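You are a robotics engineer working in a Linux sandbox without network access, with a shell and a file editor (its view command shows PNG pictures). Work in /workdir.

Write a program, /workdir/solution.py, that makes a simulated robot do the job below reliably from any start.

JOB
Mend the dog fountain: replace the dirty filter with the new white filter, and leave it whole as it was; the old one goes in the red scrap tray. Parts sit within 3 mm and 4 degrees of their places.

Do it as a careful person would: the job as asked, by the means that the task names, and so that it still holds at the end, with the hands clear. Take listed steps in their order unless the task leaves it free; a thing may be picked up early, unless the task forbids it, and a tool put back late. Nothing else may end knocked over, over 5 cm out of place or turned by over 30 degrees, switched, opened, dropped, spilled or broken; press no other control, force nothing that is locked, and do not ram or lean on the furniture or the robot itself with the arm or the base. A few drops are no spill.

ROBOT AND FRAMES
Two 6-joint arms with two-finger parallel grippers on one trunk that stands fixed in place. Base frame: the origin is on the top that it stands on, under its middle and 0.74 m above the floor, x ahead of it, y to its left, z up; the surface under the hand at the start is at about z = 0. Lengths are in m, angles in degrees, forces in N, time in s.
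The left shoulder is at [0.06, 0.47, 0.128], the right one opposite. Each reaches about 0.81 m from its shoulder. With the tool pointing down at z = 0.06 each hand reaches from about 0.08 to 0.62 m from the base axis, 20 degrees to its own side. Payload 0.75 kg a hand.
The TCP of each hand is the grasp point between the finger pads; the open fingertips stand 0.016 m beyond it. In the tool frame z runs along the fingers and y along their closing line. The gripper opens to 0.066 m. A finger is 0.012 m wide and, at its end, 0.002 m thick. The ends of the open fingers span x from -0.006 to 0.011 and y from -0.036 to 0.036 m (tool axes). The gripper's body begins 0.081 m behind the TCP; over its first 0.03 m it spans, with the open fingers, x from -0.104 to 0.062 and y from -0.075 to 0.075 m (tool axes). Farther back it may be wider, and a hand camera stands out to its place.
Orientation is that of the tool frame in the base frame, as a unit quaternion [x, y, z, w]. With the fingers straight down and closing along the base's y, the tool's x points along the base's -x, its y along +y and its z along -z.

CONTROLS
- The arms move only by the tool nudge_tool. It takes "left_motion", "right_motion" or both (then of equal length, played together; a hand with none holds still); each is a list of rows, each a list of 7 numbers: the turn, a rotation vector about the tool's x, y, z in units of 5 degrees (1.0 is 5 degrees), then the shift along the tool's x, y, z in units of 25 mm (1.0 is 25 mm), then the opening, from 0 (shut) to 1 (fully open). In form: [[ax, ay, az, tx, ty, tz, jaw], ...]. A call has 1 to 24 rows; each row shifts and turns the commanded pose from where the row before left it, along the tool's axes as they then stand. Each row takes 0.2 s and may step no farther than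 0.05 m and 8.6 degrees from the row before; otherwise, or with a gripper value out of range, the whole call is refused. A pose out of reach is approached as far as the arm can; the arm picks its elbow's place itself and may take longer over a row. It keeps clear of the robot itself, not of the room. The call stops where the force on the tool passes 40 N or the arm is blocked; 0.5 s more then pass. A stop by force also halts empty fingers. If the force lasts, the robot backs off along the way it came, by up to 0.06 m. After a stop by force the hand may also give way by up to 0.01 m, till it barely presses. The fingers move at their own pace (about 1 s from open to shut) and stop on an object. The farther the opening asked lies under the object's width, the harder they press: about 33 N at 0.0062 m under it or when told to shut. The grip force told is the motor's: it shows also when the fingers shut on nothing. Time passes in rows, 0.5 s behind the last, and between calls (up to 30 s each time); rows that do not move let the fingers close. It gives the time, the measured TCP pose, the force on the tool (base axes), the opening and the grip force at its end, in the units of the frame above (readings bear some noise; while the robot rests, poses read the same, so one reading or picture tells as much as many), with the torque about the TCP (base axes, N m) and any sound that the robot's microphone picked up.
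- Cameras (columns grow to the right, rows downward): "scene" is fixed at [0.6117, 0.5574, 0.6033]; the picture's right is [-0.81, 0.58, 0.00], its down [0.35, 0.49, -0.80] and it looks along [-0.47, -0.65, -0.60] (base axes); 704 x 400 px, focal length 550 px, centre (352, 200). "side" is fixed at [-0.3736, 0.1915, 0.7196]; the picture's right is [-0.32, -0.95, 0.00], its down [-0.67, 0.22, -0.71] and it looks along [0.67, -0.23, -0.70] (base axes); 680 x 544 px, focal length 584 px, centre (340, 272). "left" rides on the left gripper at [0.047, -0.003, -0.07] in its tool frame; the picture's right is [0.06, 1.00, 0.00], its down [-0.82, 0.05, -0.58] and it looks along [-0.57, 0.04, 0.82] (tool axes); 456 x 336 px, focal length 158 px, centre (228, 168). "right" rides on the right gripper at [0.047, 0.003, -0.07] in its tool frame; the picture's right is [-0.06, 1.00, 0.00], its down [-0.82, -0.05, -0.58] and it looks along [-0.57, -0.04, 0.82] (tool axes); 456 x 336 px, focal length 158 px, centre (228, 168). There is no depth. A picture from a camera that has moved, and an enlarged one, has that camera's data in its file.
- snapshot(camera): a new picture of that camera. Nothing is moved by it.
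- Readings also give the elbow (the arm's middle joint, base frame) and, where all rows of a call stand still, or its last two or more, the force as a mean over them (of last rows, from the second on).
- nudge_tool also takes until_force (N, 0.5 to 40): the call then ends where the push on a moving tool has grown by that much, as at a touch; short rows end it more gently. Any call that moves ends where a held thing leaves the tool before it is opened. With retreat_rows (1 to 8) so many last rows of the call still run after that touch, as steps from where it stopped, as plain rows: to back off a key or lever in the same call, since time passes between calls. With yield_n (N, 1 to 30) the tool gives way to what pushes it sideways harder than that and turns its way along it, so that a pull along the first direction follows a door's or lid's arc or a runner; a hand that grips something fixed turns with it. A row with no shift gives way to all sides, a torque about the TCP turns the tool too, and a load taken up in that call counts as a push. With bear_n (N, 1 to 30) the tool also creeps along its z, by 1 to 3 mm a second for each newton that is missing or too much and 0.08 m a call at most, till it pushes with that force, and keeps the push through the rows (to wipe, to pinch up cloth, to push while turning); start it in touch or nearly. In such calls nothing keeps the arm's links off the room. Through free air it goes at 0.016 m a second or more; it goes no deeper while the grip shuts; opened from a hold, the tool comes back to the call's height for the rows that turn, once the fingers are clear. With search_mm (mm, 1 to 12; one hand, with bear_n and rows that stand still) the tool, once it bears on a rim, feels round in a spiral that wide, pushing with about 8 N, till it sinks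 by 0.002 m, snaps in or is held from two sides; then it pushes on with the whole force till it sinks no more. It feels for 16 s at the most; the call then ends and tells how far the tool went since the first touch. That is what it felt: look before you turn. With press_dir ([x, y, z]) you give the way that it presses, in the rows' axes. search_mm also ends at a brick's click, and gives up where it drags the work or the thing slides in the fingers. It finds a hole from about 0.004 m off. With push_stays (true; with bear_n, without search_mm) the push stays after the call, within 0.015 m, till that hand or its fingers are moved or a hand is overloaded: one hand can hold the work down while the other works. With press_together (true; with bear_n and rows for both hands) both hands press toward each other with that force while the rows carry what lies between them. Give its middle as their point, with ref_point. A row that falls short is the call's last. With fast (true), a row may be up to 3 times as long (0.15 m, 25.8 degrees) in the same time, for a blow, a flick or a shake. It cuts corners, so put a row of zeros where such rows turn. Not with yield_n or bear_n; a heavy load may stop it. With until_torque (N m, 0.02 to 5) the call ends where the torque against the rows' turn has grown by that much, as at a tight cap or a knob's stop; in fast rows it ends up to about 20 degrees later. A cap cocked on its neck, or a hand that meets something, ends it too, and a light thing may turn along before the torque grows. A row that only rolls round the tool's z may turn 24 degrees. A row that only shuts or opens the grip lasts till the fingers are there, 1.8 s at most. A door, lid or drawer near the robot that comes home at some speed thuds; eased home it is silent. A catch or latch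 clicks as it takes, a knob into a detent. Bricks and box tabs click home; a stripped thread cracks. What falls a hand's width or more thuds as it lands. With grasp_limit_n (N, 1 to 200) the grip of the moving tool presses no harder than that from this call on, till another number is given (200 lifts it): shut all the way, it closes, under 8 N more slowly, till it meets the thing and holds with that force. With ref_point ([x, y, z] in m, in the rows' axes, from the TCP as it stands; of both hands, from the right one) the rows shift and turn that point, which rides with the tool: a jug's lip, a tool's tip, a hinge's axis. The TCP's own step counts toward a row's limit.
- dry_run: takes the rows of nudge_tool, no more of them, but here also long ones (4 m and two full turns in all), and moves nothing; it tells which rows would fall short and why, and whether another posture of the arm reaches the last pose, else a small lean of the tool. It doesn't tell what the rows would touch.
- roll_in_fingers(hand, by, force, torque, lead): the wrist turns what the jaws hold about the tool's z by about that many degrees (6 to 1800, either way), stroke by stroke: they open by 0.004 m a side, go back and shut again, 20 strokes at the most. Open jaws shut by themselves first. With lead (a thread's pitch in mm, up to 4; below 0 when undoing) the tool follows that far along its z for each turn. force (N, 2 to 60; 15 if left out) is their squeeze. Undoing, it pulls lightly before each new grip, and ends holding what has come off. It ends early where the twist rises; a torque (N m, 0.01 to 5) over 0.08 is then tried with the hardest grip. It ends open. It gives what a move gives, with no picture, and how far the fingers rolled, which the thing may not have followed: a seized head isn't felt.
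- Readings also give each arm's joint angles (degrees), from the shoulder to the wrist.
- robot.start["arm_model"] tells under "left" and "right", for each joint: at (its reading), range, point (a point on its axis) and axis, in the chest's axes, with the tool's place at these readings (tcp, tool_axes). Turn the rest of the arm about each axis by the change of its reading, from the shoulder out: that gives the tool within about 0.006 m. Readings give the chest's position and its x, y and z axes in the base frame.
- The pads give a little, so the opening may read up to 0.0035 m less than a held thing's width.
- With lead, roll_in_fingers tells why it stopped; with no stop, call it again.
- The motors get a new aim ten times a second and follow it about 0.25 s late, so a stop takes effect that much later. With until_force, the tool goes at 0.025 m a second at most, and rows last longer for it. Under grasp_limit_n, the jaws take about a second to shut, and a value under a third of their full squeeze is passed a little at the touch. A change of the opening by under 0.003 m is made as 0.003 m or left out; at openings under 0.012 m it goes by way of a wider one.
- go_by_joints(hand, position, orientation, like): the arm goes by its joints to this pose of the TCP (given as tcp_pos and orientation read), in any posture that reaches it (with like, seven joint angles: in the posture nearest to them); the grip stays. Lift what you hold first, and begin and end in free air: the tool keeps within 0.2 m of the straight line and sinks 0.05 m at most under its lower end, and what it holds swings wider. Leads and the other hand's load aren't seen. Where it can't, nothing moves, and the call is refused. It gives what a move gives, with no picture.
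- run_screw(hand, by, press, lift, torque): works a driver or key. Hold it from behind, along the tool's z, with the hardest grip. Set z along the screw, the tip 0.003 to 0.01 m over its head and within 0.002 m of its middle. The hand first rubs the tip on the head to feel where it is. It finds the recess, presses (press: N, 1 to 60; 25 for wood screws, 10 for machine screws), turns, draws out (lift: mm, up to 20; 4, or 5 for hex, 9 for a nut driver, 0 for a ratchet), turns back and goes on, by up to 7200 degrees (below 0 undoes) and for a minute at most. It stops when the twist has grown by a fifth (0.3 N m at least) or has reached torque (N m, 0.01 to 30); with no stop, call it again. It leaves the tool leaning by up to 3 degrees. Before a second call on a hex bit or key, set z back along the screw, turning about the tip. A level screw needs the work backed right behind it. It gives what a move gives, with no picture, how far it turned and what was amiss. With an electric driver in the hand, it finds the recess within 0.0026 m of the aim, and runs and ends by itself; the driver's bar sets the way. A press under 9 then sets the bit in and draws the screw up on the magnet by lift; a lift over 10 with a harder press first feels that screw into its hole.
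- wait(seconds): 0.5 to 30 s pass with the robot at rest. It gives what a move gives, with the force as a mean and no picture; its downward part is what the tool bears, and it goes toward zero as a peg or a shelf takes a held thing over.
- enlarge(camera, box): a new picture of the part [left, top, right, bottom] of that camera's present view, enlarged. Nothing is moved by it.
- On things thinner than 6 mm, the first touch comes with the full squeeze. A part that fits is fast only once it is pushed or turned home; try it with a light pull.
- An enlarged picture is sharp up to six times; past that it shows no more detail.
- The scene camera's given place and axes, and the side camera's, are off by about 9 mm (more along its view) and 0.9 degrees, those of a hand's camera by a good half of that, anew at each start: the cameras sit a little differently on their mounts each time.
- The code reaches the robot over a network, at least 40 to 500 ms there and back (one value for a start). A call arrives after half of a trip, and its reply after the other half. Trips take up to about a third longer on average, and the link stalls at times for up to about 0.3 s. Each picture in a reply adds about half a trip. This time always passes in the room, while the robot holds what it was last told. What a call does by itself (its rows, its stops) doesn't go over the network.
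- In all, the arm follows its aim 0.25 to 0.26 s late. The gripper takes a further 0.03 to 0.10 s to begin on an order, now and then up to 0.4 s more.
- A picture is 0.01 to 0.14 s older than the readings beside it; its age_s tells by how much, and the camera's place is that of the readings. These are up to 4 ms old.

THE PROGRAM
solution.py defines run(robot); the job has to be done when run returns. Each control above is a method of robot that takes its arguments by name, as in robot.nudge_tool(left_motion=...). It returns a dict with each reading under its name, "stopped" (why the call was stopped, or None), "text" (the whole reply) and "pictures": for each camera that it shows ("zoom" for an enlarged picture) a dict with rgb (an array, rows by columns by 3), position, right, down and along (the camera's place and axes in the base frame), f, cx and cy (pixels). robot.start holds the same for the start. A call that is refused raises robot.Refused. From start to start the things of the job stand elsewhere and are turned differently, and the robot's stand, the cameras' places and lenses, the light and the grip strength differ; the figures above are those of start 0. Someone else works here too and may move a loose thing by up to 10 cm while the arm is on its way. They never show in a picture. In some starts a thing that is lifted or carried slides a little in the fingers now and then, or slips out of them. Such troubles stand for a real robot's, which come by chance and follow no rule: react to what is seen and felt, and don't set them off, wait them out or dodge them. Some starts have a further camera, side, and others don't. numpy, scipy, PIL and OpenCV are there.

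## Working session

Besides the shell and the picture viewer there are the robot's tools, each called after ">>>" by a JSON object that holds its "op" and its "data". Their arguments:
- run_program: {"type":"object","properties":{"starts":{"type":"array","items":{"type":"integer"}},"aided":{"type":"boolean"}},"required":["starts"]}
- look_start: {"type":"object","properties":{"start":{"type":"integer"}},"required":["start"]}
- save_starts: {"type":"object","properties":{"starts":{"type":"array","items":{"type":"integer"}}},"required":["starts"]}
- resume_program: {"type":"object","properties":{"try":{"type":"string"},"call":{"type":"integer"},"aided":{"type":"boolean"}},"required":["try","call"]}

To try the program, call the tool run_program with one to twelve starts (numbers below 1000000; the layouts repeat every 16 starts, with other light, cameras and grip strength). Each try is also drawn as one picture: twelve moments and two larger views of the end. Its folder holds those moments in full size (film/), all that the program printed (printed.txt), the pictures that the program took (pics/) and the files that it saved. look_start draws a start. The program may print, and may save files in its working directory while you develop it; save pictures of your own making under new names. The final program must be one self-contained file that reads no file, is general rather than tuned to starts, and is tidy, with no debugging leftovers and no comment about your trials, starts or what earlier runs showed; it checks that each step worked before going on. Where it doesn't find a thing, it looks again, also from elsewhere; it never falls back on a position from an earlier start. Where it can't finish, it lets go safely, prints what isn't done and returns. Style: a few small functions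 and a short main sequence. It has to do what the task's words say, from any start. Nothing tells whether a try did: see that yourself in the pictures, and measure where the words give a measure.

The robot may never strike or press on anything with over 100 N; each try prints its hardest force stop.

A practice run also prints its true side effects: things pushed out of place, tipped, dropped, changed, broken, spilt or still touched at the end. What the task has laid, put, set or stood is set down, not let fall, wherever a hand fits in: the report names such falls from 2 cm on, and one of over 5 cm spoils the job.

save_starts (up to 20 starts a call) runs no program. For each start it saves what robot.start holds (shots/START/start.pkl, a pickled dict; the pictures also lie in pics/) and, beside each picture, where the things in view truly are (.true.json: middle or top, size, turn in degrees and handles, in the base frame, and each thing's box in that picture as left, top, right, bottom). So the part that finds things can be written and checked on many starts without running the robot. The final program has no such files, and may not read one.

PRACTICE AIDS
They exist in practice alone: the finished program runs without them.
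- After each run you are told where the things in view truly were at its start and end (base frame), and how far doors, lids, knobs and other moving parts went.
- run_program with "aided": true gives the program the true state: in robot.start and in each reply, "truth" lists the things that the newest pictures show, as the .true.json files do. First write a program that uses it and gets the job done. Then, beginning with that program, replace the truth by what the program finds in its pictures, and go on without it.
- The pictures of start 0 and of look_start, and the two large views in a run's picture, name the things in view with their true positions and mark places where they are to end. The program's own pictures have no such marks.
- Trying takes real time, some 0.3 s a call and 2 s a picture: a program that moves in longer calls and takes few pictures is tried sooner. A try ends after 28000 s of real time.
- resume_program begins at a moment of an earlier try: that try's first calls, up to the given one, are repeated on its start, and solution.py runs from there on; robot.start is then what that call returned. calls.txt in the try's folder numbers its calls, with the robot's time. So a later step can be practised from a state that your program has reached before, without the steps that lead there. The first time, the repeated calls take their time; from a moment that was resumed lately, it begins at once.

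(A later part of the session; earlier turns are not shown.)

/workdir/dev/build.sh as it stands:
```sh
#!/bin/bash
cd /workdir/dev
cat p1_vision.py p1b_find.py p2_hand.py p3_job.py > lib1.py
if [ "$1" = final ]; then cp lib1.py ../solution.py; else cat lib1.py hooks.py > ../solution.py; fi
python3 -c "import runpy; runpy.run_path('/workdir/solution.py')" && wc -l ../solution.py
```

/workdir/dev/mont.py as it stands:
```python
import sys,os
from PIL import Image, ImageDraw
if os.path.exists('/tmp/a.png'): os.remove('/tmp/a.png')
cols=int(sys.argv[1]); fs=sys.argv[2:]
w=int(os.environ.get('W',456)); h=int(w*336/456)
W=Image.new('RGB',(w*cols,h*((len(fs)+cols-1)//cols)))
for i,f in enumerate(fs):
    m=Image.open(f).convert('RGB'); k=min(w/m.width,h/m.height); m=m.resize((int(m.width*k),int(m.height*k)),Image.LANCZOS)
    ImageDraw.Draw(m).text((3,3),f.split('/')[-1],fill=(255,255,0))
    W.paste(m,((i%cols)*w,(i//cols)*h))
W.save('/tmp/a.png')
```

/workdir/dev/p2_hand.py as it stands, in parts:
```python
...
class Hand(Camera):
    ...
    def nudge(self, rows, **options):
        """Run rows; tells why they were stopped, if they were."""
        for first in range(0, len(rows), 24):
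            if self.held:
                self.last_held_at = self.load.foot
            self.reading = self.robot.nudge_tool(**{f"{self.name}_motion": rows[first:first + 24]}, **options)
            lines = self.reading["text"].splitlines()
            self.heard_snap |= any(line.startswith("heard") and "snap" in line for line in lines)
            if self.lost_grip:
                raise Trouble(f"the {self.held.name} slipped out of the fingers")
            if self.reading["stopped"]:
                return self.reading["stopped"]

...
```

View /workdir/runs/052_start58/film.png

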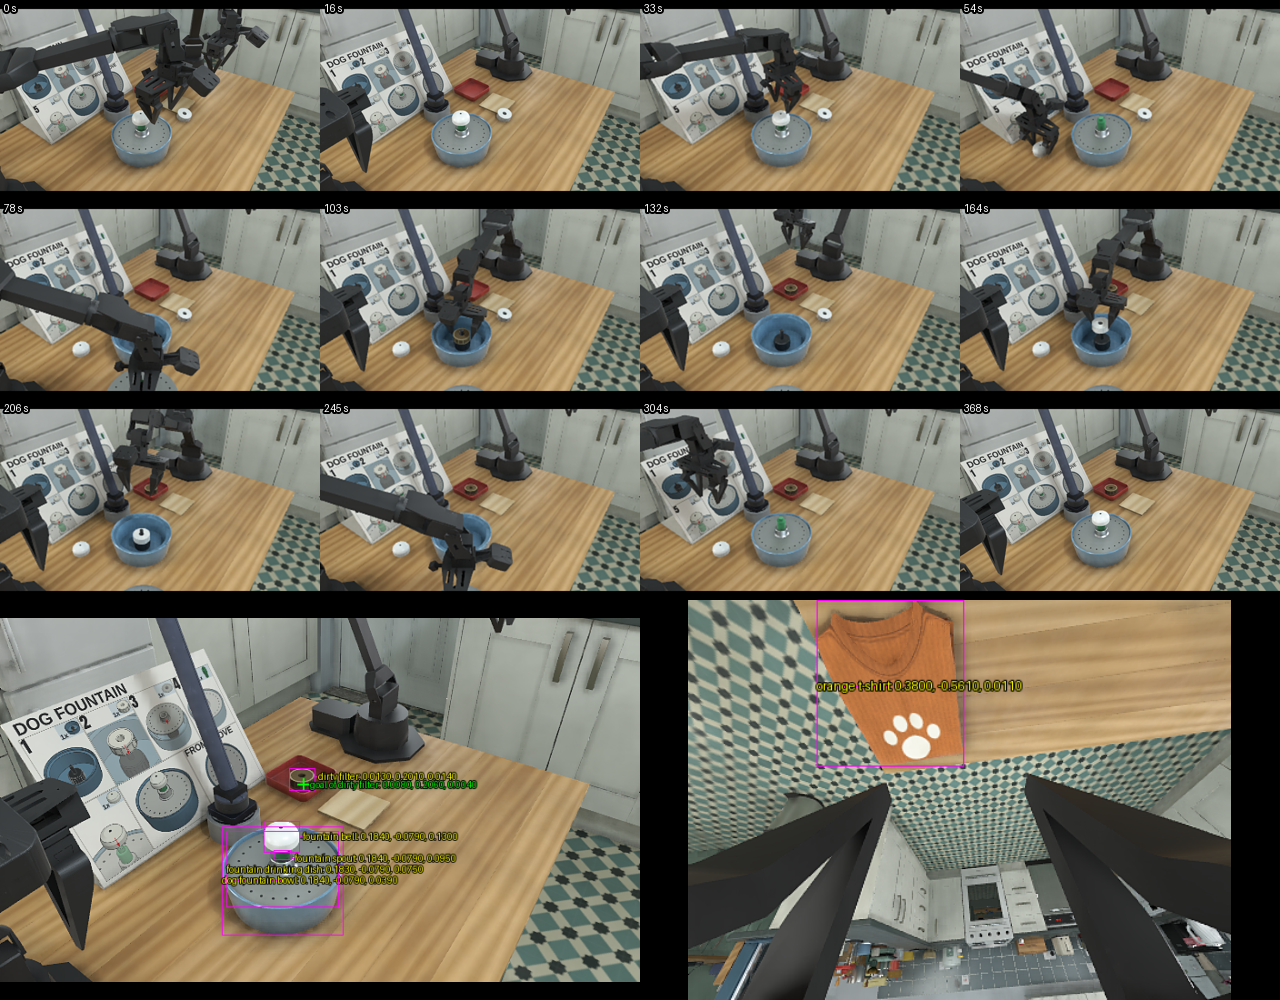

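```bash
cd /workdir/dev
python3 - <<'E'
s=open('p2_hand.py').read()
a='''            lines = self.reading["text"].splitlines()
            self.heard_snap |= any(line.startswith("heard") and "snap" in line for line in lines)
'''
b='''            heard = "".join(line for line in self.reading["text"].splitlines() if line.startswith("heard"))
            if "snap" in heard or "pop" in heard:   # a catch snaps as it takes and pops as it lets go
                self.heard_snap = heard.rfind("snap") > heard.rfind("pop")
'''
assert a in s
open('p2_hand.py','w').write(s.replace(a,b))
E
./build.sh final; grep -nE 'open\(|pickle|truth|import|print' ../solution.py; awk 'length>120' ../solution.py | wc -l; cp ../solution.py old/final_a.py
```

```text
948 ../solution.py
2:from dataclasses import dataclass, field
4:import cv2
5:import numpy as np
6:from scipy import ndimage
7:from scipy.spatial.transform import Rotation
913:            print(f"Trouble: {trouble}.")
945:            print("Not done:", "; ".join(name for name, *_ in STEPS[done:]))
0
```

>>> {"op": "run_program", "data": {"starts": [2000,31217,40418,52003,61124,73333,84006,95511,106008,217705,328810,439003]}}

```text
start 2000: the program ran to its end; ended at 355 s after 311 calls; force stops 0; side effects: none; picture: runs/053_start2000/film.png
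truly, at the start (base frame, m): dog fountain bowl middle [0.198, -0.1, 0.039], turned 129.0 degrees; white filter middle [0.139, 0.256, 0.016], turned -132.0 degrees; fountain drinking dish middle [0.198, -0.1, 0.075], turned 129.0 degrees; fountain spout middle [0.198, -0.1, 0.095], turned 129.0 degrees; fountain bell middle [0.198, -0.1, 0.13], turned 129.0 degrees; scrap tray top [0.011, 0.194, 0.004], turned 91.0 degrees; filter board middle [0.146, 0.192, 0.004], turned 93.0 degrees; red scrap tray middle [0.011, 0.194, 0.013], turned 91.0 degrees
truly, at the end (base frame, m): dog fountain bowl middle [0.197, -0.101, 0.039], turned 130.0 degrees; white filter middle [0.197, -0.101, 0.05], turned -152.0 degrees; fountain drinking dish middle [0.196, -0.102, 0.075], turned 139.0 degrees; fountain spout middle [0.197, -0.101, 0.095], turned 143.0 degrees; fountain bell middle [0.197, -0.101, 0.13], turned 138.0 degrees; dirty filter middle [0.003, 0.184, 0.014], turned 102.0 degrees; scrap tray top [0.011, 0.194, 0.004], turned 91.0 degrees; orange t-shirt middle [0.38, -0.561, 0.011], its own corners (two of the hem, then the upper outer ends) [[0.26, -0.585, 0.013], [0.262, -0.52, 0.009], [0.348, -0.491, 0.009], [0.347, -0.634, 0.011]], the middle of its top edge [0.255, -0.564, 0.008], 27% lying open
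Trouble: the white filter is no longer where it was.
Trouble: the dish slipped out of the fingers.

start 31217: the program ran to its end; ended at 406 s after 304 calls; force stops 0; side effects: none; picture: runs/053_start31217/film.png
truly, at the start (base frame, m): dog fountain bowl middle [0.175, -0.066, 0.039], turned 90.0 degrees; white filter middle [0.179, 0.208, 0.018], turned 152.0 degrees; fountain drinking dish middle [0.175, -0.066, 0.075], turned 90.0 degrees; fountain spout middle [0.175, -0.066, 0.095], turned 90.0 degrees; fountain bell middle [0.175, -0.066, 0.13], turned 90.0 degrees; scrap tray top [0.01, 0.187, 0.004], turned 87.0 degrees; filter board middle [0.159, 0.185, 0.004], turned 69.0 degrees; red scrap tray middle [0.01, 0.187, 0.013], turned 87.0 degrees
truly, at the end (base frame, m): dog fountain bowl middle [0.176, -0.066, 0.039], turned 90.0 degrees; white filter middle [0.176, -0.067, 0.05], turned 138.0 degrees; fountain drinking dish middle [0.177, -0.066, 0.075], turned 90.0 degrees; fountain spout middle [0.176, -0.066, 0.095], turned 89.0 degrees; fountain bell middle [0.176, -0.066, 0.13], turned 88.0 degrees; dirty filter middle [0.012, 0.184, 0.014], turned 68.0 degrees; scrap tray top [0.01, 0.187, 0.004], turned 87.0 degrees; orange t-shirt middle [0.38, -0.561, 0.011], its own corners (two of the hem, then the upper outer ends) [[0.26, -0.585, 0.013], [0.262, -0.52, 0.009], [0.348, -0.491, 0.009], [0.347, -0.634, 0.011]], the middle of its top edge [0.255, -0.564, 0.008], 27% lying open
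truly, parts that move: mailer tuck flap turns from 90 (shut) to 0 (open) degrees: -0 at the start, -0 to -0 on the way, -0 at the end; mailer left inner wall turns from 90 (shut) to 0 (open) degrees: 0 at the start, 0 to 0 on the way, 0 at the end
Trouble: the bell is no longer where it was.

start 40418: the program ran to its end; ended at 410 s after 282 calls; force stops 0; side effects: none; picture: runs/053_start40418/film.png
truly, at the start (base frame, m): dog fountain bowl middle [0.273, -0.113, 0.039], turned -61.0 degrees; white filter middle [0.334, -0.356, 0.017], turned -50.0 degrees; fountain drinking dish middle [0.273, -0.113, 0.075], turned -61.0 degrees; fountain spout middle [0.273, -0.113, 0.095], turned -61.0 degrees; fountain bell middle [0.273, -0.113, 0.13], turned -61.0 degrees; scrap tray top [0.479, -0.222, 0.004], turned -49.0 degrees; filter board middle [0.378, -0.315, 0.004], turned -45.0 degrees; red scrap tray middle [0.479, -0.222, 0.013], turned -49.0 degrees
truly, at the end (base frame, m): dog fountain bowl middle [0.273, -0.113, 0.039], turned -61.0 degrees; white filter middle [0.273, -0.112, 0.05], turned -13.0 degrees; fountain drinking dish middle [0.273, -0.113, 0.075], turned -54.0 degrees; fountain spout middle [0.273, -0.113, 0.095], turned -52.0 degrees; fountain bell middle [0.273, -0.113, 0.13], turned -60.0 degrees; dirty filter middle [0.487, -0.218, 0.014], turned -81.0 degrees; scrap tray top [0.479, -0.222, 0.004], turned -49.0 degrees; filter board middle [0.378, -0.315, 0.004], turned -45.0 degrees
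Trouble: the dish slipped out of the fingers.

start 52003: the program ran to its end; ended at 329 s after 270 calls; force stops 0; side effects: none; picture: runs/053_start52003/film.png
truly, at the start (base frame, m): dog fountain bowl middle [0.218, -0.053, 0.039], turned 64.0 degrees; white filter middle [0.137, 0.161, 0.018], turned 113.0 degrees; fountain drinking dish middle [0.218, -0.053, 0.075], turned 64.0 degrees; fountain spout middle [0.218, -0.053, 0.095], turned 64.0 degrees; fountain bell middle [0.218, -0.053, 0.13], turned 64.0 degrees; scrap tray top [0.013, 0.205, 0.004], turned 84.0 degrees; filter board middle [0.156, 0.194, 0.004], turned 96.0 degrees; red scrap tray middle [0.013, 0.205, 0.013], turned 84.0 degrees
truly, at the end (base frame, m): dog fountain bowl middle [0.217, -0.053, 0.039], turned 64.0 degrees; white filter middle [0.218, -0.055, 0.05], turned 115.0 degrees; fountain drinking dish middle [0.217, -0.054, 0.075], turned 67.0 degrees; fountain spout middle [0.217, -0.053, 0.095], turned 67.0 degrees; fountain bell middle [0.217, -0.053, 0.13], turned 64.0 degrees; dirty filter middle [0.016, 0.203, 0.014], turned 40.0 degrees; scrap tray top [0.013, 0.205, 0.004], turned 84.0 degrees; orange t-shirt middle [0.38, -0.561, 0.011], its own corners (two of the hem, then the upper outer ends) [[0.26, -0.585, 0.013], [0.262, -0.52, 0.009], [0.348, -0.491, 0.009], [0.347, -0.634, 0.011]], the middle of its top edge [0.255, -0.564, 0.008], 27% lying open

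start 61124: the program ran to its end; ended at 272 s after 271 calls; force stops 0; side effects: none; picture: runs/053_start61124/film.png
truly, at the start (base frame, m): dog fountain bowl middle [0.182, -0.162, 0.039], turned -1.0 degrees; white filter middle [0.373, -0.334, 0.018], turned 175.0 degrees; fountain drinking dish middle [0.182, -0.162, 0.075], turned -1.0 degrees; fountain spout middle [0.182, -0.162, 0.095], turned -1.0 degrees; fountain bell middle [0.182, -0.162, 0.13], turned -1.0 degrees; scrap tray top [0.461, -0.194, 0.004], turned -49.0 degrees; filter board middle [0.363, -0.302, 0.004], turned -41.0 degrees; red scrap tray middle [0.461, -0.194, 0.013], turned -49.0 degrees
truly, at the end (base frame, m): dog fountain bowl middle [0.182, -0.162, 0.039], turned -1.0 degrees; white filter middle [0.183, -0.161, 0.05], turned -140.0 degrees; fountain drinking dish middle [0.181, -0.162, 0.075], turned -1.0 degrees; fountain spout middle [0.182, -0.162, 0.095], turned -1.0 degrees; fountain bell middle [0.182, -0.162, 0.13], turned -3.0 degrees; dirty filter middle [0.464, -0.187, 0.014], turned -35.0 degrees; scrap tray top [0.461, -0.194, 0.004], turned -49.0 degrees; filter board middle [0.362, -0.302, 0.004], turned -41.0 degrees

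start 73333: the program ran to its end; ended at 324 s after 276 calls; force stops 0; side effects: none; picture: runs/053_start73333/film.png
truly, at the start (base frame, m): dog fountain bowl middle [0.194, -0.089, 0.039], turned 120.0 degrees; white filter middle [0.147, 0.155, 0.018], turned -143.0 degrees; fountain drinking dish middle [0.194, -0.089, 0.075], turned 120.0 degrees; fountain spout middle [0.194, -0.089, 0.095], turned 120.0 degrees; fountain bell middle [0.194, -0.089, 0.13], turned 120.0 degrees; scrap tray top [0.019, 0.17, 0.004], turned 92.0 degrees; filter board middle [0.155, 0.19, 0.004], turned 90.0 degrees; red scrap tray middle [0.019, 0.17, 0.013], turned 92.0 degrees; orange t-shirt middle [0.38, -0.561, 0.011], its own corners (two of the hem, then the upper outer ends) [[0.26, -0.585, 0.013], [0.262, -0.52, 0.009], [0.348, -0.491, 0.009], [0.347, -0.634, 0.011]], the middle of its top edge [0.255, -0.564, 0.008], 27% lying open
truly, at the end (base frame, m): dog fountain bowl middle [0.194, -0.089, 0.039], turned 120.0 degrees; white filter middle [0.193, -0.09, 0.05], turned -143.0 degrees; fountain drinking dish middle [0.193, -0.089, 0.075], turned 118.0 degrees; fountain spout middle [0.194, -0.089, 0.095], turned 119.0 degrees; fountain bell middle [0.194, -0.089, 0.13], turned 118.0 degrees; dirty filter middle [0.008, 0.157, 0.014], turned 94.0 degrees; scrap tray top [0.019, 0.17, 0.004], turned 92.0 degrees; orange t-shirt middle [0.38, -0.561, 0.011], its own corners (two of the hem, then the upper outer ends) [[0.26, -0.585, 0.013], [0.262, -0.52, 0.009], [0.348, -0.491, 0.009], [0.347, -0.634, 0.011]], the middle of its top edge [0.255, -0.564, 0.008], 27% lying open

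start 84006: the program ran to its end; ended at 362 s after 268 calls; force stops 0; side effects: none; picture: runs/053_start84006/film.png
truly, at the start (base frame, m): dog fountain bowl middle [0.189, -0.042, 0.039], turned 81.0 degrees; white filter middle [0.126, 0.213, 0.018], turned 17.0 degrees; fountain drinking dish middle [0.189, -0.042, 0.075], turned 81.0 degrees; fountain spout middle [0.189, -0.042, 0.095], turned 81.0 degrees; fountain bell middle [0.189, -0.042, 0.13], turned 81.0 degrees; scrap tray top [0.013, 0.189, 0.004], turned 94.0 degrees; filter board middle [0.155, 0.19, 0.004], turned 90.0 degrees; red scrap tray middle [0.013, 0.189, 0.013], turned 94.0 degrees
truly, at the end (base frame, m): dog fountain bowl middle [0.188, -0.042, 0.039], turned 81.0 degrees; white filter middle [0.189, -0.043, 0.05], turned 14.0 degrees; fountain drinking dish middle [0.188, -0.042, 0.075], turned 80.0 degrees; fountain spout middle [0.188, -0.042, 0.095], turned 84.0 degrees; fountain bell middle [0.188, -0.042, 0.13], turned 84.0 degrees; dirty filter middle [0.022, 0.184, 0.014], turned 61.0 degrees; scrap tray top [0.013, 0.189, 0.004], turned 94.0 degrees; orange t-shirt middle [0.38, -0.561, 0.011], its own corners (two of the hem, then the upper outer ends) [[0.26, -0.585, 0.013], [0.262, -0.52, 0.009], [0.348, -0.491, 0.009], [0.347, -0.634, 0.011]], the middle of its top edge [0.255, -0.564, 0.008], 27% lying open

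start 95511: the program ran to its end; ended at 331 s after 277 calls; force stops 0; side effects: none; picture: runs/053_start95511/film.png
truly, at the start (base frame, m): dog fountain bowl middle [0.172, -0.044, 0.039], turned 96.0 degrees; white filter middle [0.179, 0.227, 0.017], turned 50.0 degrees; fountain drinking dish middle [0.172, -0.044, 0.075], turned 96.0 degrees; fountain spout middle [0.172, -0.044, 0.095], turned 96.0 degrees; fountain bell middle [0.172, -0.044, 0.13], turned 96.0 degrees; scrap tray top [0.014, 0.18, 0.004], turned 92.0 degrees; filter board middle [0.153, 0.164, 0.004], turned 94.0 degrees; red scrap tray middle [0.014, 0.18, 0.013], turned 92.0 degrees
truly, at the end (base frame, m): dog fountain bowl middle [0.172, -0.045, 0.039], turned 96.0 degrees; white filter middle [0.172, -0.046, 0.05], turned 34.0 degrees; fountain drinking dish middle [0.172, -0.045, 0.075], turned 98.0 degrees; fountain spout middle [0.172, -0.045, 0.095], turned 93.0 degrees; fountain bell middle [0.172, -0.045, 0.13], turned 92.0 degrees; dirty filter middle [0.018, 0.173, 0.014], turned 78.0 degrees; scrap tray top [0.014, 0.18, 0.004], turned 92.0 degrees; orange t-shirt middle [0.38, -0.561, 0.011], its own corners (two of the hem, then the upper outer ends) [[0.26, -0.585, 0.013], [0.262, -0.52, 0.009], [0.348, -0.491, 0.009], [0.347, -0.634, 0.011]], the middle of its top edge [0.255, -0.564, 0.008], 27% lying open

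start 106008: the program ran to its end; ended at 401 s after 298 calls; force stops 0; side effects: none; picture: runs/053_start106008/film.png
truly, at the start (base frame, m): dog fountain bowl middle [0.21, -0.153, 0.039], turned -74.0 degrees; white filter middle [0.362, -0.274, 0.018], turned -80.0 degrees; fountain drinking dish middle [0.21, -0.153, 0.075], turned -74.0 degrees; fountain spout middle [0.21, -0.153, 0.095], turned -74.0 degrees; fountain bell middle [0.21, -0.153, 0.13], turned -74.0 degrees; scrap tray top [0.481, -0.212, 0.004], turned -45.0 degrees; filter board middle [0.366, -0.307, 0.004], turned -42.0 degrees; red scrap tray middle [0.481, -0.212, 0.013], turned -45.0 degrees
truly, at the end (base frame, m): dog fountain bowl middle [0.21, -0.153, 0.039], turned -74.0 degrees; white filter middle [0.211, -0.152, 0.05], turned -49.0 degrees; fountain drinking dish middle [0.21, -0.153, 0.075], turned -80.0 degrees; fountain spout middle [0.21, -0.153, 0.095], turned -77.0 degrees; fountain bell middle [0.21, -0.153, 0.13], turned -69.0 degrees; dirty filter middle [0.487, -0.203, 0.014], turned -102.0 degrees; scrap tray top [0.481, -0.212, 0.004], turned -45.0 degrees; filter board middle [0.366, -0.307, 0.004], turned -42.0 degrees
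Trouble: the bell is no longer where it was.

start 217705: the program ran to its end; ended at 457 s after 326 calls; force stops 0; side effects: none; picture: runs/053_start217705/film.png
truly, at the start (base frame, m): dog fountain bowl middle [0.213, -0.129, 0.039], turned 61.0 degrees; white filter middle [0.19, 0.147, 0.018], turned -82.0 degrees; fountain drinking dish middle [0.213, -0.129, 0.075], turned 61.0 degrees; fountain spout middle [0.213, -0.129, 0.095], turned 61.0 degrees; fountain bell middle [0.213, -0.129, 0.13], turned 61.0 degrees; scrap tray top [0.014, 0.206, 0.004], turned 84.0 degrees; filter board middle [0.153, 0.171, 0.004], turned 88.0 degrees; orange t-shirt middle [0.38, -0.561, 0.011], its own corners (two of the hem, then the upper outer ends) [[0.26, -0.585, 0.013], [0.262, -0.52, 0.009], [0.348, -0.491, 0.009], [0.347, -0.634, 0.011]], the middle of its top edge [0.255, -0.564, 0.008], 27% lying open; red scrap tray middle [0.014, 0.206, 0.013], turned 84.0 degrees
truly, at the end (base frame, m): dog fountain bowl middle [0.213, -0.129, 0.039], turned 61.0 degrees; white filter middle [0.213, -0.131, 0.05], turned -86.0 degrees; fountain drinking dish middle [0.212, -0.129, 0.075], turned 64.0 degrees; fountain spout middle [0.213, -0.129, 0.095], turned 63.0 degrees; fountain bell middle [0.213, -0.129, 0.13], turned 54.0 degrees; scrap tray top [0.014, 0.206, 0.004], turned 84.0 degrees; orange t-shirt middle [0.38, -0.561, 0.011], its own corners (two of the hem, then the upper outer ends) [[0.26, -0.585, 0.013], [0.262, -0.52, 0.009], [0.348, -0.491, 0.009], [0.347, -0.634, 0.011]], the middle of its top edge [0.255, -0.564, 0.008], 27% lying open
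Trouble: the white filter is no longer where it was.

start 328810: the program ran to its end; ended at 394 s after 291 calls; force stops 0; side effects: none; picture: runs/053_start328810/film.png
truly, at the start (base frame, m): dog fountain bowl middle [0.184, -0.079, 0.039], turned 77.0 degrees; white filter middle [0.222, 0.131, 0.015], turned -171.0 degrees; fountain drinking dish middle [0.184, -0.079, 0.075], turned 77.0 degrees; fountain spout middle [0.184, -0.079, 0.095], turned 77.0 degrees; fountain bell middle [0.184, -0.079, 0.13], turned 77.0 degrees; scrap tray top [0.014, 0.206, 0.004], turned 85.0 degrees; filter board middle [0.155, 0.19, 0.004], turned 90.0 degrees; red scrap tray middle [0.014, 0.206, 0.013], turned 85.0 degrees
truly, at the end (base frame, m): dog fountain bowl middle [0.182, -0.081, 0.039], turned 79.0 degrees; white filter middle [0.182, -0.081, 0.05], turned 178.0 degrees; fountain drinking dish middle [0.183, -0.081, 0.075], turned 71.0 degrees; fountain spout middle [0.182, -0.081, 0.095], turned 70.0 degrees; fountain bell middle [0.182, -0.081, 0.13], turned 82.0 degrees; dirty filter middle [0.007, 0.197, 0.014], turned 56.0 degrees; scrap tray top [0.008, 0.207, 0.004], turned 85.0 degrees; orange t-shirt middle [0.38, -0.561, 0.011], its own corners (two of the hem, then the upper outer ends) [[0.26, -0.585, 0.013], [0.262, -0.52, 0.009], [0.348, -0.491, 0.009], [0.347, -0.634, 0.011]], the middle of its top edge [0.255, -0.564, 0.008], 27% lying open

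start 439003: the program ran to its end; ended at 338 s after 293 calls; force stops 0; side effects: none; picture: runs/053_start439003/film.png
truly, at the start (base frame, m): dog fountain bowl middle [0.14, -0.114, 0.039], turned -61.0 degrees; white filter middle [0.239, -0.261, 0.017], turned -147.0 degrees; fountain drinking dish middle [0.14, -0.114, 0.075], turned -61.0 degrees; fountain spout middle [0.14, -0.114, 0.095], turned -61.0 degrees; fountain bell middle [0.14, -0.114, 0.13], turned -61.0 degrees; scrap tray top [0.418, -0.129, 0.004], turned -31.0 degrees; filter board middle [0.308, -0.244, 0.004], turned -45.0 degrees; red scrap tray middle [0.418, -0.129, 0.013], turned -31.0 degrees; dog fountain leaflet middle [0.276, 0.164, 0.133], turned -45.0 degrees
truly, at the end (base frame, m): dog fountain bowl middle [0.14, -0.114, 0.039], turned -61.0 degrees; white filter middle [0.14, -0.113, 0.05], turned -117.0 degrees; fountain drinking dish middle [0.14, -0.113, 0.075], turned -64.0 degrees; fountain spout middle [0.14, -0.114, 0.095], turned -59.0 degrees; fountain bell middle [0.14, -0.114, 0.13], turned -57.0 degrees; dirty filter middle [0.422, -0.122, 0.014], turned -95.0 degrees; scrap tray top [0.418, -0.129, 0.004], turned -31.0 degrees; filter board middle [0.308, -0.244, 0.004], turned -45.0 degrees; dog fountain leaflet middle [0.276, 0.164, 0.133], turned -45.0 degrees
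```

```bash
cd /workdir; ls runs/053_start217705/film; W=560 python3 dev/mont.py 3 $(ls runs/053_start217705/film/*.png | tail -6)
```

```text
00_0s.png
01_19s.png
02_30s.png
03_62s.png
04_87s.png
05_116s.png
06_150s.png
07_188s.png
08_236s.png
09_310s.png
10_387s.png
11_457s.png
```

View /tmp/a.png

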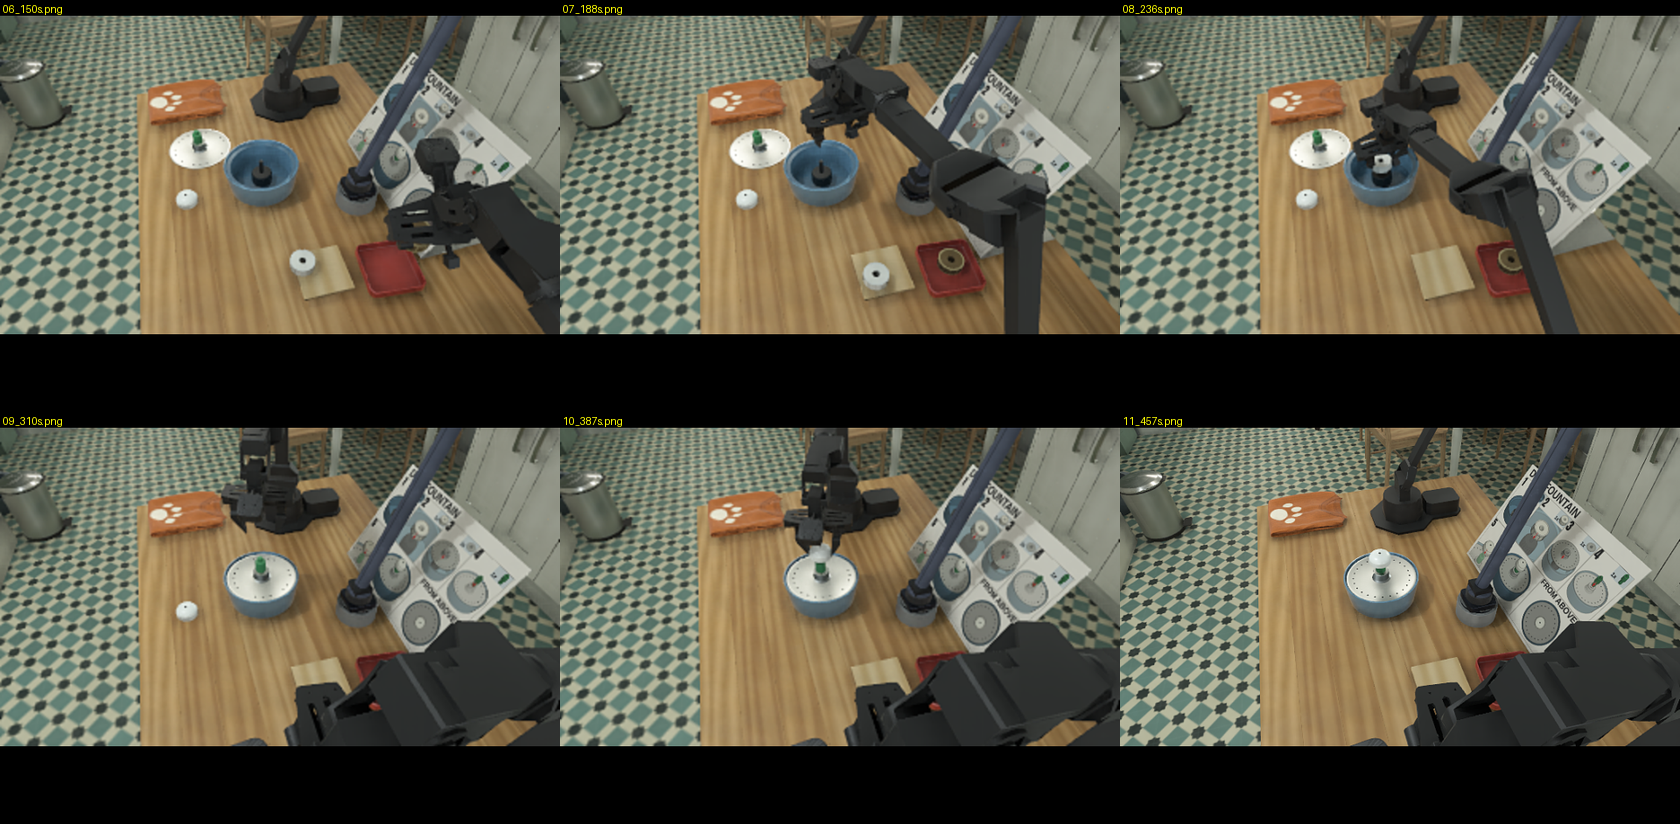

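```bash
cd /workdir && cmp solution.py dev/old/final_a.py && echo same && wc -l solution.py && grep -n -i -E "truth|open\(|pickle|np\.load|imread|imwrite|hook" solution.py | head
```

```text
same
948 solution.py
```

>>> {"op": "run_program", "data": {"starts": [500012,500013,500014,500015,610028,610029,610030,610031]}}

```text
start 500012: the program ran to its end; ended at 405 s after 299 calls; force stops 0; side effects: none; picture: runs/054_start500012/film.png
truly, at the start (base frame, m): dog fountain bowl middle [0.187, -0.057, 0.039], turned -57.0 degrees; white filter middle [0.37, -0.347, 0.018], turned -12.0 degrees; fountain drinking dish middle [0.187, -0.057, 0.075], turned -57.0 degrees; fountain spout middle [0.187, -0.057, 0.095], turned -57.0 degrees; fountain bell middle [0.187, -0.057, 0.13], turned -57.0 degrees; scrap tray top [0.455, -0.195, 0.004], turned -51.0 degrees; filter board middle [0.371, -0.314, 0.004], turned -46.0 degrees; red scrap tray middle [0.455, -0.195, 0.013], turned -51.0 degrees
truly, at the end (base frame, m): dog fountain bowl middle [0.187, -0.057, 0.039], turned -57.0 degrees; white filter middle [0.188, -0.056, 0.05], turned 41.0 degrees; fountain drinking dish middle [0.188, -0.056, 0.075], turned -59.0 degrees; fountain spout middle [0.187, -0.057, 0.095], turned -60.0 degrees; fountain bell middle [0.187, -0.057, 0.13], turned -60.0 degrees; dirty filter middle [0.457, -0.189, 0.014], turned -95.0 degrees; scrap tray top [0.455, -0.195, 0.004], turned -51.0 degrees; filter board middle [0.371, -0.314, 0.004], turned -46.0 degrees

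start 500013: the program ran to its end; ended at 380 s after 263 calls; force stops 0; side effects: none; picture: runs/054_start500013/film.png
truly, at the start (base frame, m): dog fountain bowl middle [0.207, 0.005, 0.039], turned 102.0 degrees; white filter middle [0.147, 0.232, 0.018], turned -8.0 degrees; fountain drinking dish middle [0.207, 0.005, 0.075], turned 102.0 degrees; fountain bell middle [0.207, 0.005, 0.13], turned 102.0 degrees; scrap tray top [0.019, 0.202, 0.004], turned 92.0 degrees; orange t-shirt middle [0.38, -0.561, 0.011], its own corners (two of the hem, then the upper outer ends) [[0.26, -0.585, 0.013], [0.262, -0.52, 0.009], [0.348, -0.491, 0.009], [0.347, -0.634, 0.011]], the middle of its top edge [0.255, -0.564, 0.008], 27% lying open; filter board middle [0.155, 0.19, 0.004], turned 90.0 degrees; red scrap tray middle [0.019, 0.202, 0.013], turned 92.0 degrees
truly, at the end (base frame, m): dog fountain bowl middle [0.207, 0.005, 0.039], turned 102.0 degrees; white filter middle [0.206, 0.005, 0.05], turned -8.0 degrees; fountain drinking dish middle [0.206, 0.004, 0.075], turned 103.0 degrees; fountain bell middle [0.207, 0.005, 0.13], turned 97.0 degrees; dirty filter middle [0.019, 0.201, 0.014], turned 76.0 degrees; scrap tray top [0.019, 0.202, 0.004], turned 92.0 degrees; orange t-shirt middle [0.38, -0.561, 0.011], its own corners (two of the hem, then the upper outer ends) [[0.26, -0.585, 0.013], [0.262, -0.52, 0.009], [0.348, -0.491, 0.009], [0.347, -0.634, 0.011]], the middle of its top edge [0.255, -0.564, 0.008], 27% lying open

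start 500014: the program ran to its end; ended at 375 s after 288 calls; force stops 0; side effects: none; picture: runs/054_start500014/film.png
truly, at the start (base frame, m): dog fountain bowl middle [0.195, 0.017, 0.039], turned 96.0 degrees; white filter middle [0.194, 0.252, 0.017], turned 119.0 degrees; fountain drinking dish middle [0.195, 0.017, 0.075], turned 96.0 degrees; fountain spout middle [0.195, 0.017, 0.095], turned 96.0 degrees; fountain bell middle [0.195, 0.017, 0.13], turned 96.0 degrees; scrap tray top [0.006, 0.148, 0.004], turned 93.0 degrees; orange t-shirt middle [0.38, -0.561, 0.011], its own corners (two of the hem, then the upper outer ends) [[0.26, -0.585, 0.013], [0.262, -0.52, 0.009], [0.348, -0.491, 0.009], [0.347, -0.634, 0.011]], the middle of its top edge [0.255, -0.564, 0.008], 27% lying open; filter board middle [0.155, 0.19, 0.004], turned 90.0 degrees; red scrap tray middle [0.006, 0.148, 0.013], turned 93.0 degrees
truly, at the end (base frame, m): dog fountain bowl middle [0.195, 0.016, 0.039], turned 96.0 degrees; white filter middle [0.195, 0.015, 0.05], turned 104.0 degrees; fountain drinking dish middle [0.195, 0.016, 0.075], turned 102.0 degrees; fountain spout middle [0.195, 0.016, 0.095], turned 101.0 degrees; fountain bell middle [0.195, 0.016, 0.13], turned 88.0 degrees; dirty filter middle [0.0, 0.148, 0.014], turned 69.0 degrees; scrap tray top [0.006, 0.147, 0.004], turned 93.0 degrees; orange t-shirt middle [0.38, -0.561, 0.011], its own corners (two of the hem, then the upper outer ends) [[0.26, -0.585, 0.013], [0.262, -0.52, 0.009], [0.348, -0.491, 0.009], [0.347, -0.634, 0.011]], the middle of its top edge [0.255, -0.564, 0.008], 27% lying open
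Trouble: the bell is no longer where it was.

start 500015: the program ran to its end; ended at 348 s after 258 calls; force stops 0; side effects: none; picture: runs/054_start500015/film.png
truly, at the start (base frame, m): dog fountain bowl middle [0.229, -0.068, 0.039], turned -57.0 degrees; white filter middle [0.365, -0.363, 0.018], turned 134.0 degrees; fountain drinking dish middle [0.229, -0.068, 0.075], turned -57.0 degrees; fountain spout middle [0.229, -0.068, 0.095], turned -57.0 degrees; fountain bell middle [0.229, -0.068, 0.13], turned -57.0 degrees; scrap tray top [0.481, -0.224, 0.004], turned -43.0 degrees; filter board middle [0.367, -0.302, 0.004], turned -42.0 degrees; red scrap tray middle [0.481, -0.224, 0.013], turned -43.0 degrees
truly, at the end (base frame, m): dog fountain bowl middle [0.228, -0.07, 0.039], turned -58.0 degrees; white filter middle [0.229, -0.07, 0.05], turned -177.0 degrees; fountain drinking dish middle [0.229, -0.07, 0.075], turned -57.0 degrees; fountain spout middle [0.228, -0.07, 0.095], turned -60.0 degrees; fountain bell middle [0.228, -0.07, 0.13], turned -63.0 degrees; dirty filter middle [0.479, -0.217, 0.014], turned -99.0 degrees; scrap tray top [0.481, -0.224, 0.004], turned -43.0 degrees; filter board middle [0.367, -0.302, 0.004], turned -42.0 degrees

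start 610028: the program ran to its end; ended at 278 s after 257 calls; force stops 0; side effects: none; picture: runs/054_start610028/film.png
truly, at the start (base frame, m): dog fountain bowl middle [0.187, -0.057, 0.039], turned -57.0 degrees; white filter middle [0.37, -0.347, 0.018], turned -12.0 degrees; fountain drinking dish middle [0.187, -0.057, 0.075], turned -57.0 degrees; fountain spout middle [0.187, -0.057, 0.095], turned -57.0 degrees; fountain bell middle [0.187, -0.057, 0.13], turned -57.0 degrees; scrap tray top [0.455, -0.195, 0.004], turned -51.0 degrees; filter board middle [0.371, -0.314, 0.004], turned -46.0 degrees; red scrap tray middle [0.455, -0.195, 0.013], turned -51.0 degrees
truly, at the end (base frame, m): dog fountain bowl middle [0.187, -0.057, 0.039], turned -57.0 degrees; white filter middle [0.188, -0.056, 0.05], turned 31.0 degrees; fountain drinking dish middle [0.188, -0.056, 0.075], turned -59.0 degrees; fountain spout middle [0.187, -0.057, 0.095], turned -60.0 degrees; fountain bell middle [0.187, -0.057, 0.13], turned -62.0 degrees; dirty filter middle [0.454, -0.192, 0.014], turned -100.0 degrees; scrap tray top [0.455, -0.195, 0.004], turned -51.0 degrees; filter board middle [0.371, -0.314, 0.004], turned -46.0 degrees

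start 610029: the program ran to its end; ended at 326 s after 264 calls; force stops 0; side effects: none; picture: runs/054_start610029/film.png
truly, at the start (base frame, m): dog fountain bowl middle [0.207, 0.005, 0.039], turned 102.0 degrees; white filter middle [0.147, 0.232, 0.018], turned -8.0 degrees; fountain drinking dish middle [0.207, 0.005, 0.075], turned 102.0 degrees; fountain spout middle [0.207, 0.005, 0.095], turned 102.0 degrees; fountain bell middle [0.207, 0.005, 0.13], turned 102.0 degrees; scrap tray top [0.019, 0.202, 0.004], turned 92.0 degrees; filter board middle [0.155, 0.19, 0.004], turned 90.0 degrees; red scrap tray middle [0.019, 0.202, 0.013], turned 92.0 degrees
truly, at the end (base frame, m): dog fountain bowl middle [0.207, 0.005, 0.039], turned 102.0 degrees; white filter middle [0.207, 0.004, 0.05], turned -11.0 degrees; fountain drinking dish middle [0.206, 0.005, 0.075], turned 103.0 degrees; fountain spout middle [0.207, 0.005, 0.095], turned 100.0 degrees; fountain bell middle [0.207, 0.005, 0.13], turned 100.0 degrees; dirty filter middle [0.019, 0.195, 0.014], turned 72.0 degrees; scrap tray top [0.019, 0.202, 0.004], turned 92.0 degrees; orange t-shirt middle [0.38, -0.561, 0.011], its own corners (two of the hem, then the upper outer ends) [[0.26, -0.585, 0.013], [0.262, -0.52, 0.009], [0.348, -0.491, 0.009], [0.347, -0.634, 0.011]], the middle of its top edge [0.255, -0.564, 0.008], 27% lying open

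start 610030: the program ran to its end; ended at 306 s after 273 calls; force stops 0; side effects: none; picture: runs/054_start610030/film.png
truly, at the start (base frame, m): dog fountain bowl middle [0.195, 0.017, 0.039], turned 96.0 degrees; white filter middle [0.194, 0.252, 0.017], turned 119.0 degrees; fountain drinking dish middle [0.195, 0.017, 0.075], turned 96.0 degrees; fountain spout middle [0.195, 0.017, 0.095], turned 96.0 degrees; fountain bell middle [0.195, 0.017, 0.13], turned 96.0 degrees; scrap tray top [0.006, 0.148, 0.004], turned 93.0 degrees; filter board middle [0.155, 0.19, 0.004], turned 90.0 degrees; red scrap tray middle [0.006, 0.148, 0.013], turned 93.0 degrees
truly, at the end (base frame, m): dog fountain bowl middle [0.195, 0.016, 0.039], turned 96.0 degrees; white filter middle [0.195, 0.015, 0.05], turned 103.0 degrees; fountain drinking dish middle [0.194, 0.016, 0.075], turned 102.0 degrees; fountain spout middle [0.195, 0.016, 0.095], turned 100.0 degrees; fountain bell middle [0.195, 0.016, 0.13], turned 93.0 degrees; dirty filter middle [0.001, 0.147, 0.014], turned 68.0 degrees; scrap tray top [0.006, 0.147, 0.004], turned 93.0 degrees; orange t-shirt middle [0.38, -0.561, 0.011], its own corners (two of the hem, then the upper outer ends) [[0.26, -0.585, 0.013], [0.262, -0.52, 0.009], [0.348, -0.491, 0.009], [0.347, -0.634, 0.011]], the middle of its top edge [0.255, -0.564, 0.008], 27% lying open

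start 610031: the program ran to its end; ended at 403 s after 280 calls; force stops 0; side effects: none; picture: runs/054_start610031/film.png
truly, at the start (base frame, m): dog fountain bowl middle [0.229, -0.068, 0.039], turned -57.0 degrees; white filter middle [0.365, -0.363, 0.018], turned 134.0 degrees; fountain drinking dish middle [0.229, -0.068, 0.075], turned -57.0 degrees; fountain spout middle [0.229, -0.068, 0.095], turned -57.0 degrees; fountain bell middle [0.229, -0.068, 0.13], turned -57.0 degrees; scrap tray top [0.481, -0.224, 0.004], turned -43.0 degrees; filter board middle [0.367, -0.302, 0.004], turned -42.0 degrees; red scrap tray middle [0.481, -0.224, 0.013], turned -43.0 degrees; dog fountain leaflet middle [0.493, 0.029, 0.133], turned -45.0 degrees
truly, at the end (base frame, m): dog fountain bowl middle [0.229, -0.068, 0.039], turned -57.0 degrees; white filter middle [0.23, -0.067, 0.05], turned -177.0 degrees; fountain drinking dish middle [0.23, -0.068, 0.075], turned -58.0 degrees; fountain spout middle [0.229, -0.068, 0.095], turned -61.0 degrees; fountain bell middle [0.229, -0.068, 0.13], turned -63.0 degrees; dirty filter middle [0.49, -0.222, 0.014], turned -95.0 degrees; scrap tray top [0.481, -0.224, 0.004], turned -43.0 degrees; filter board middle [0.367, -0.302, 0.004], turned -42.0 degrees
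```

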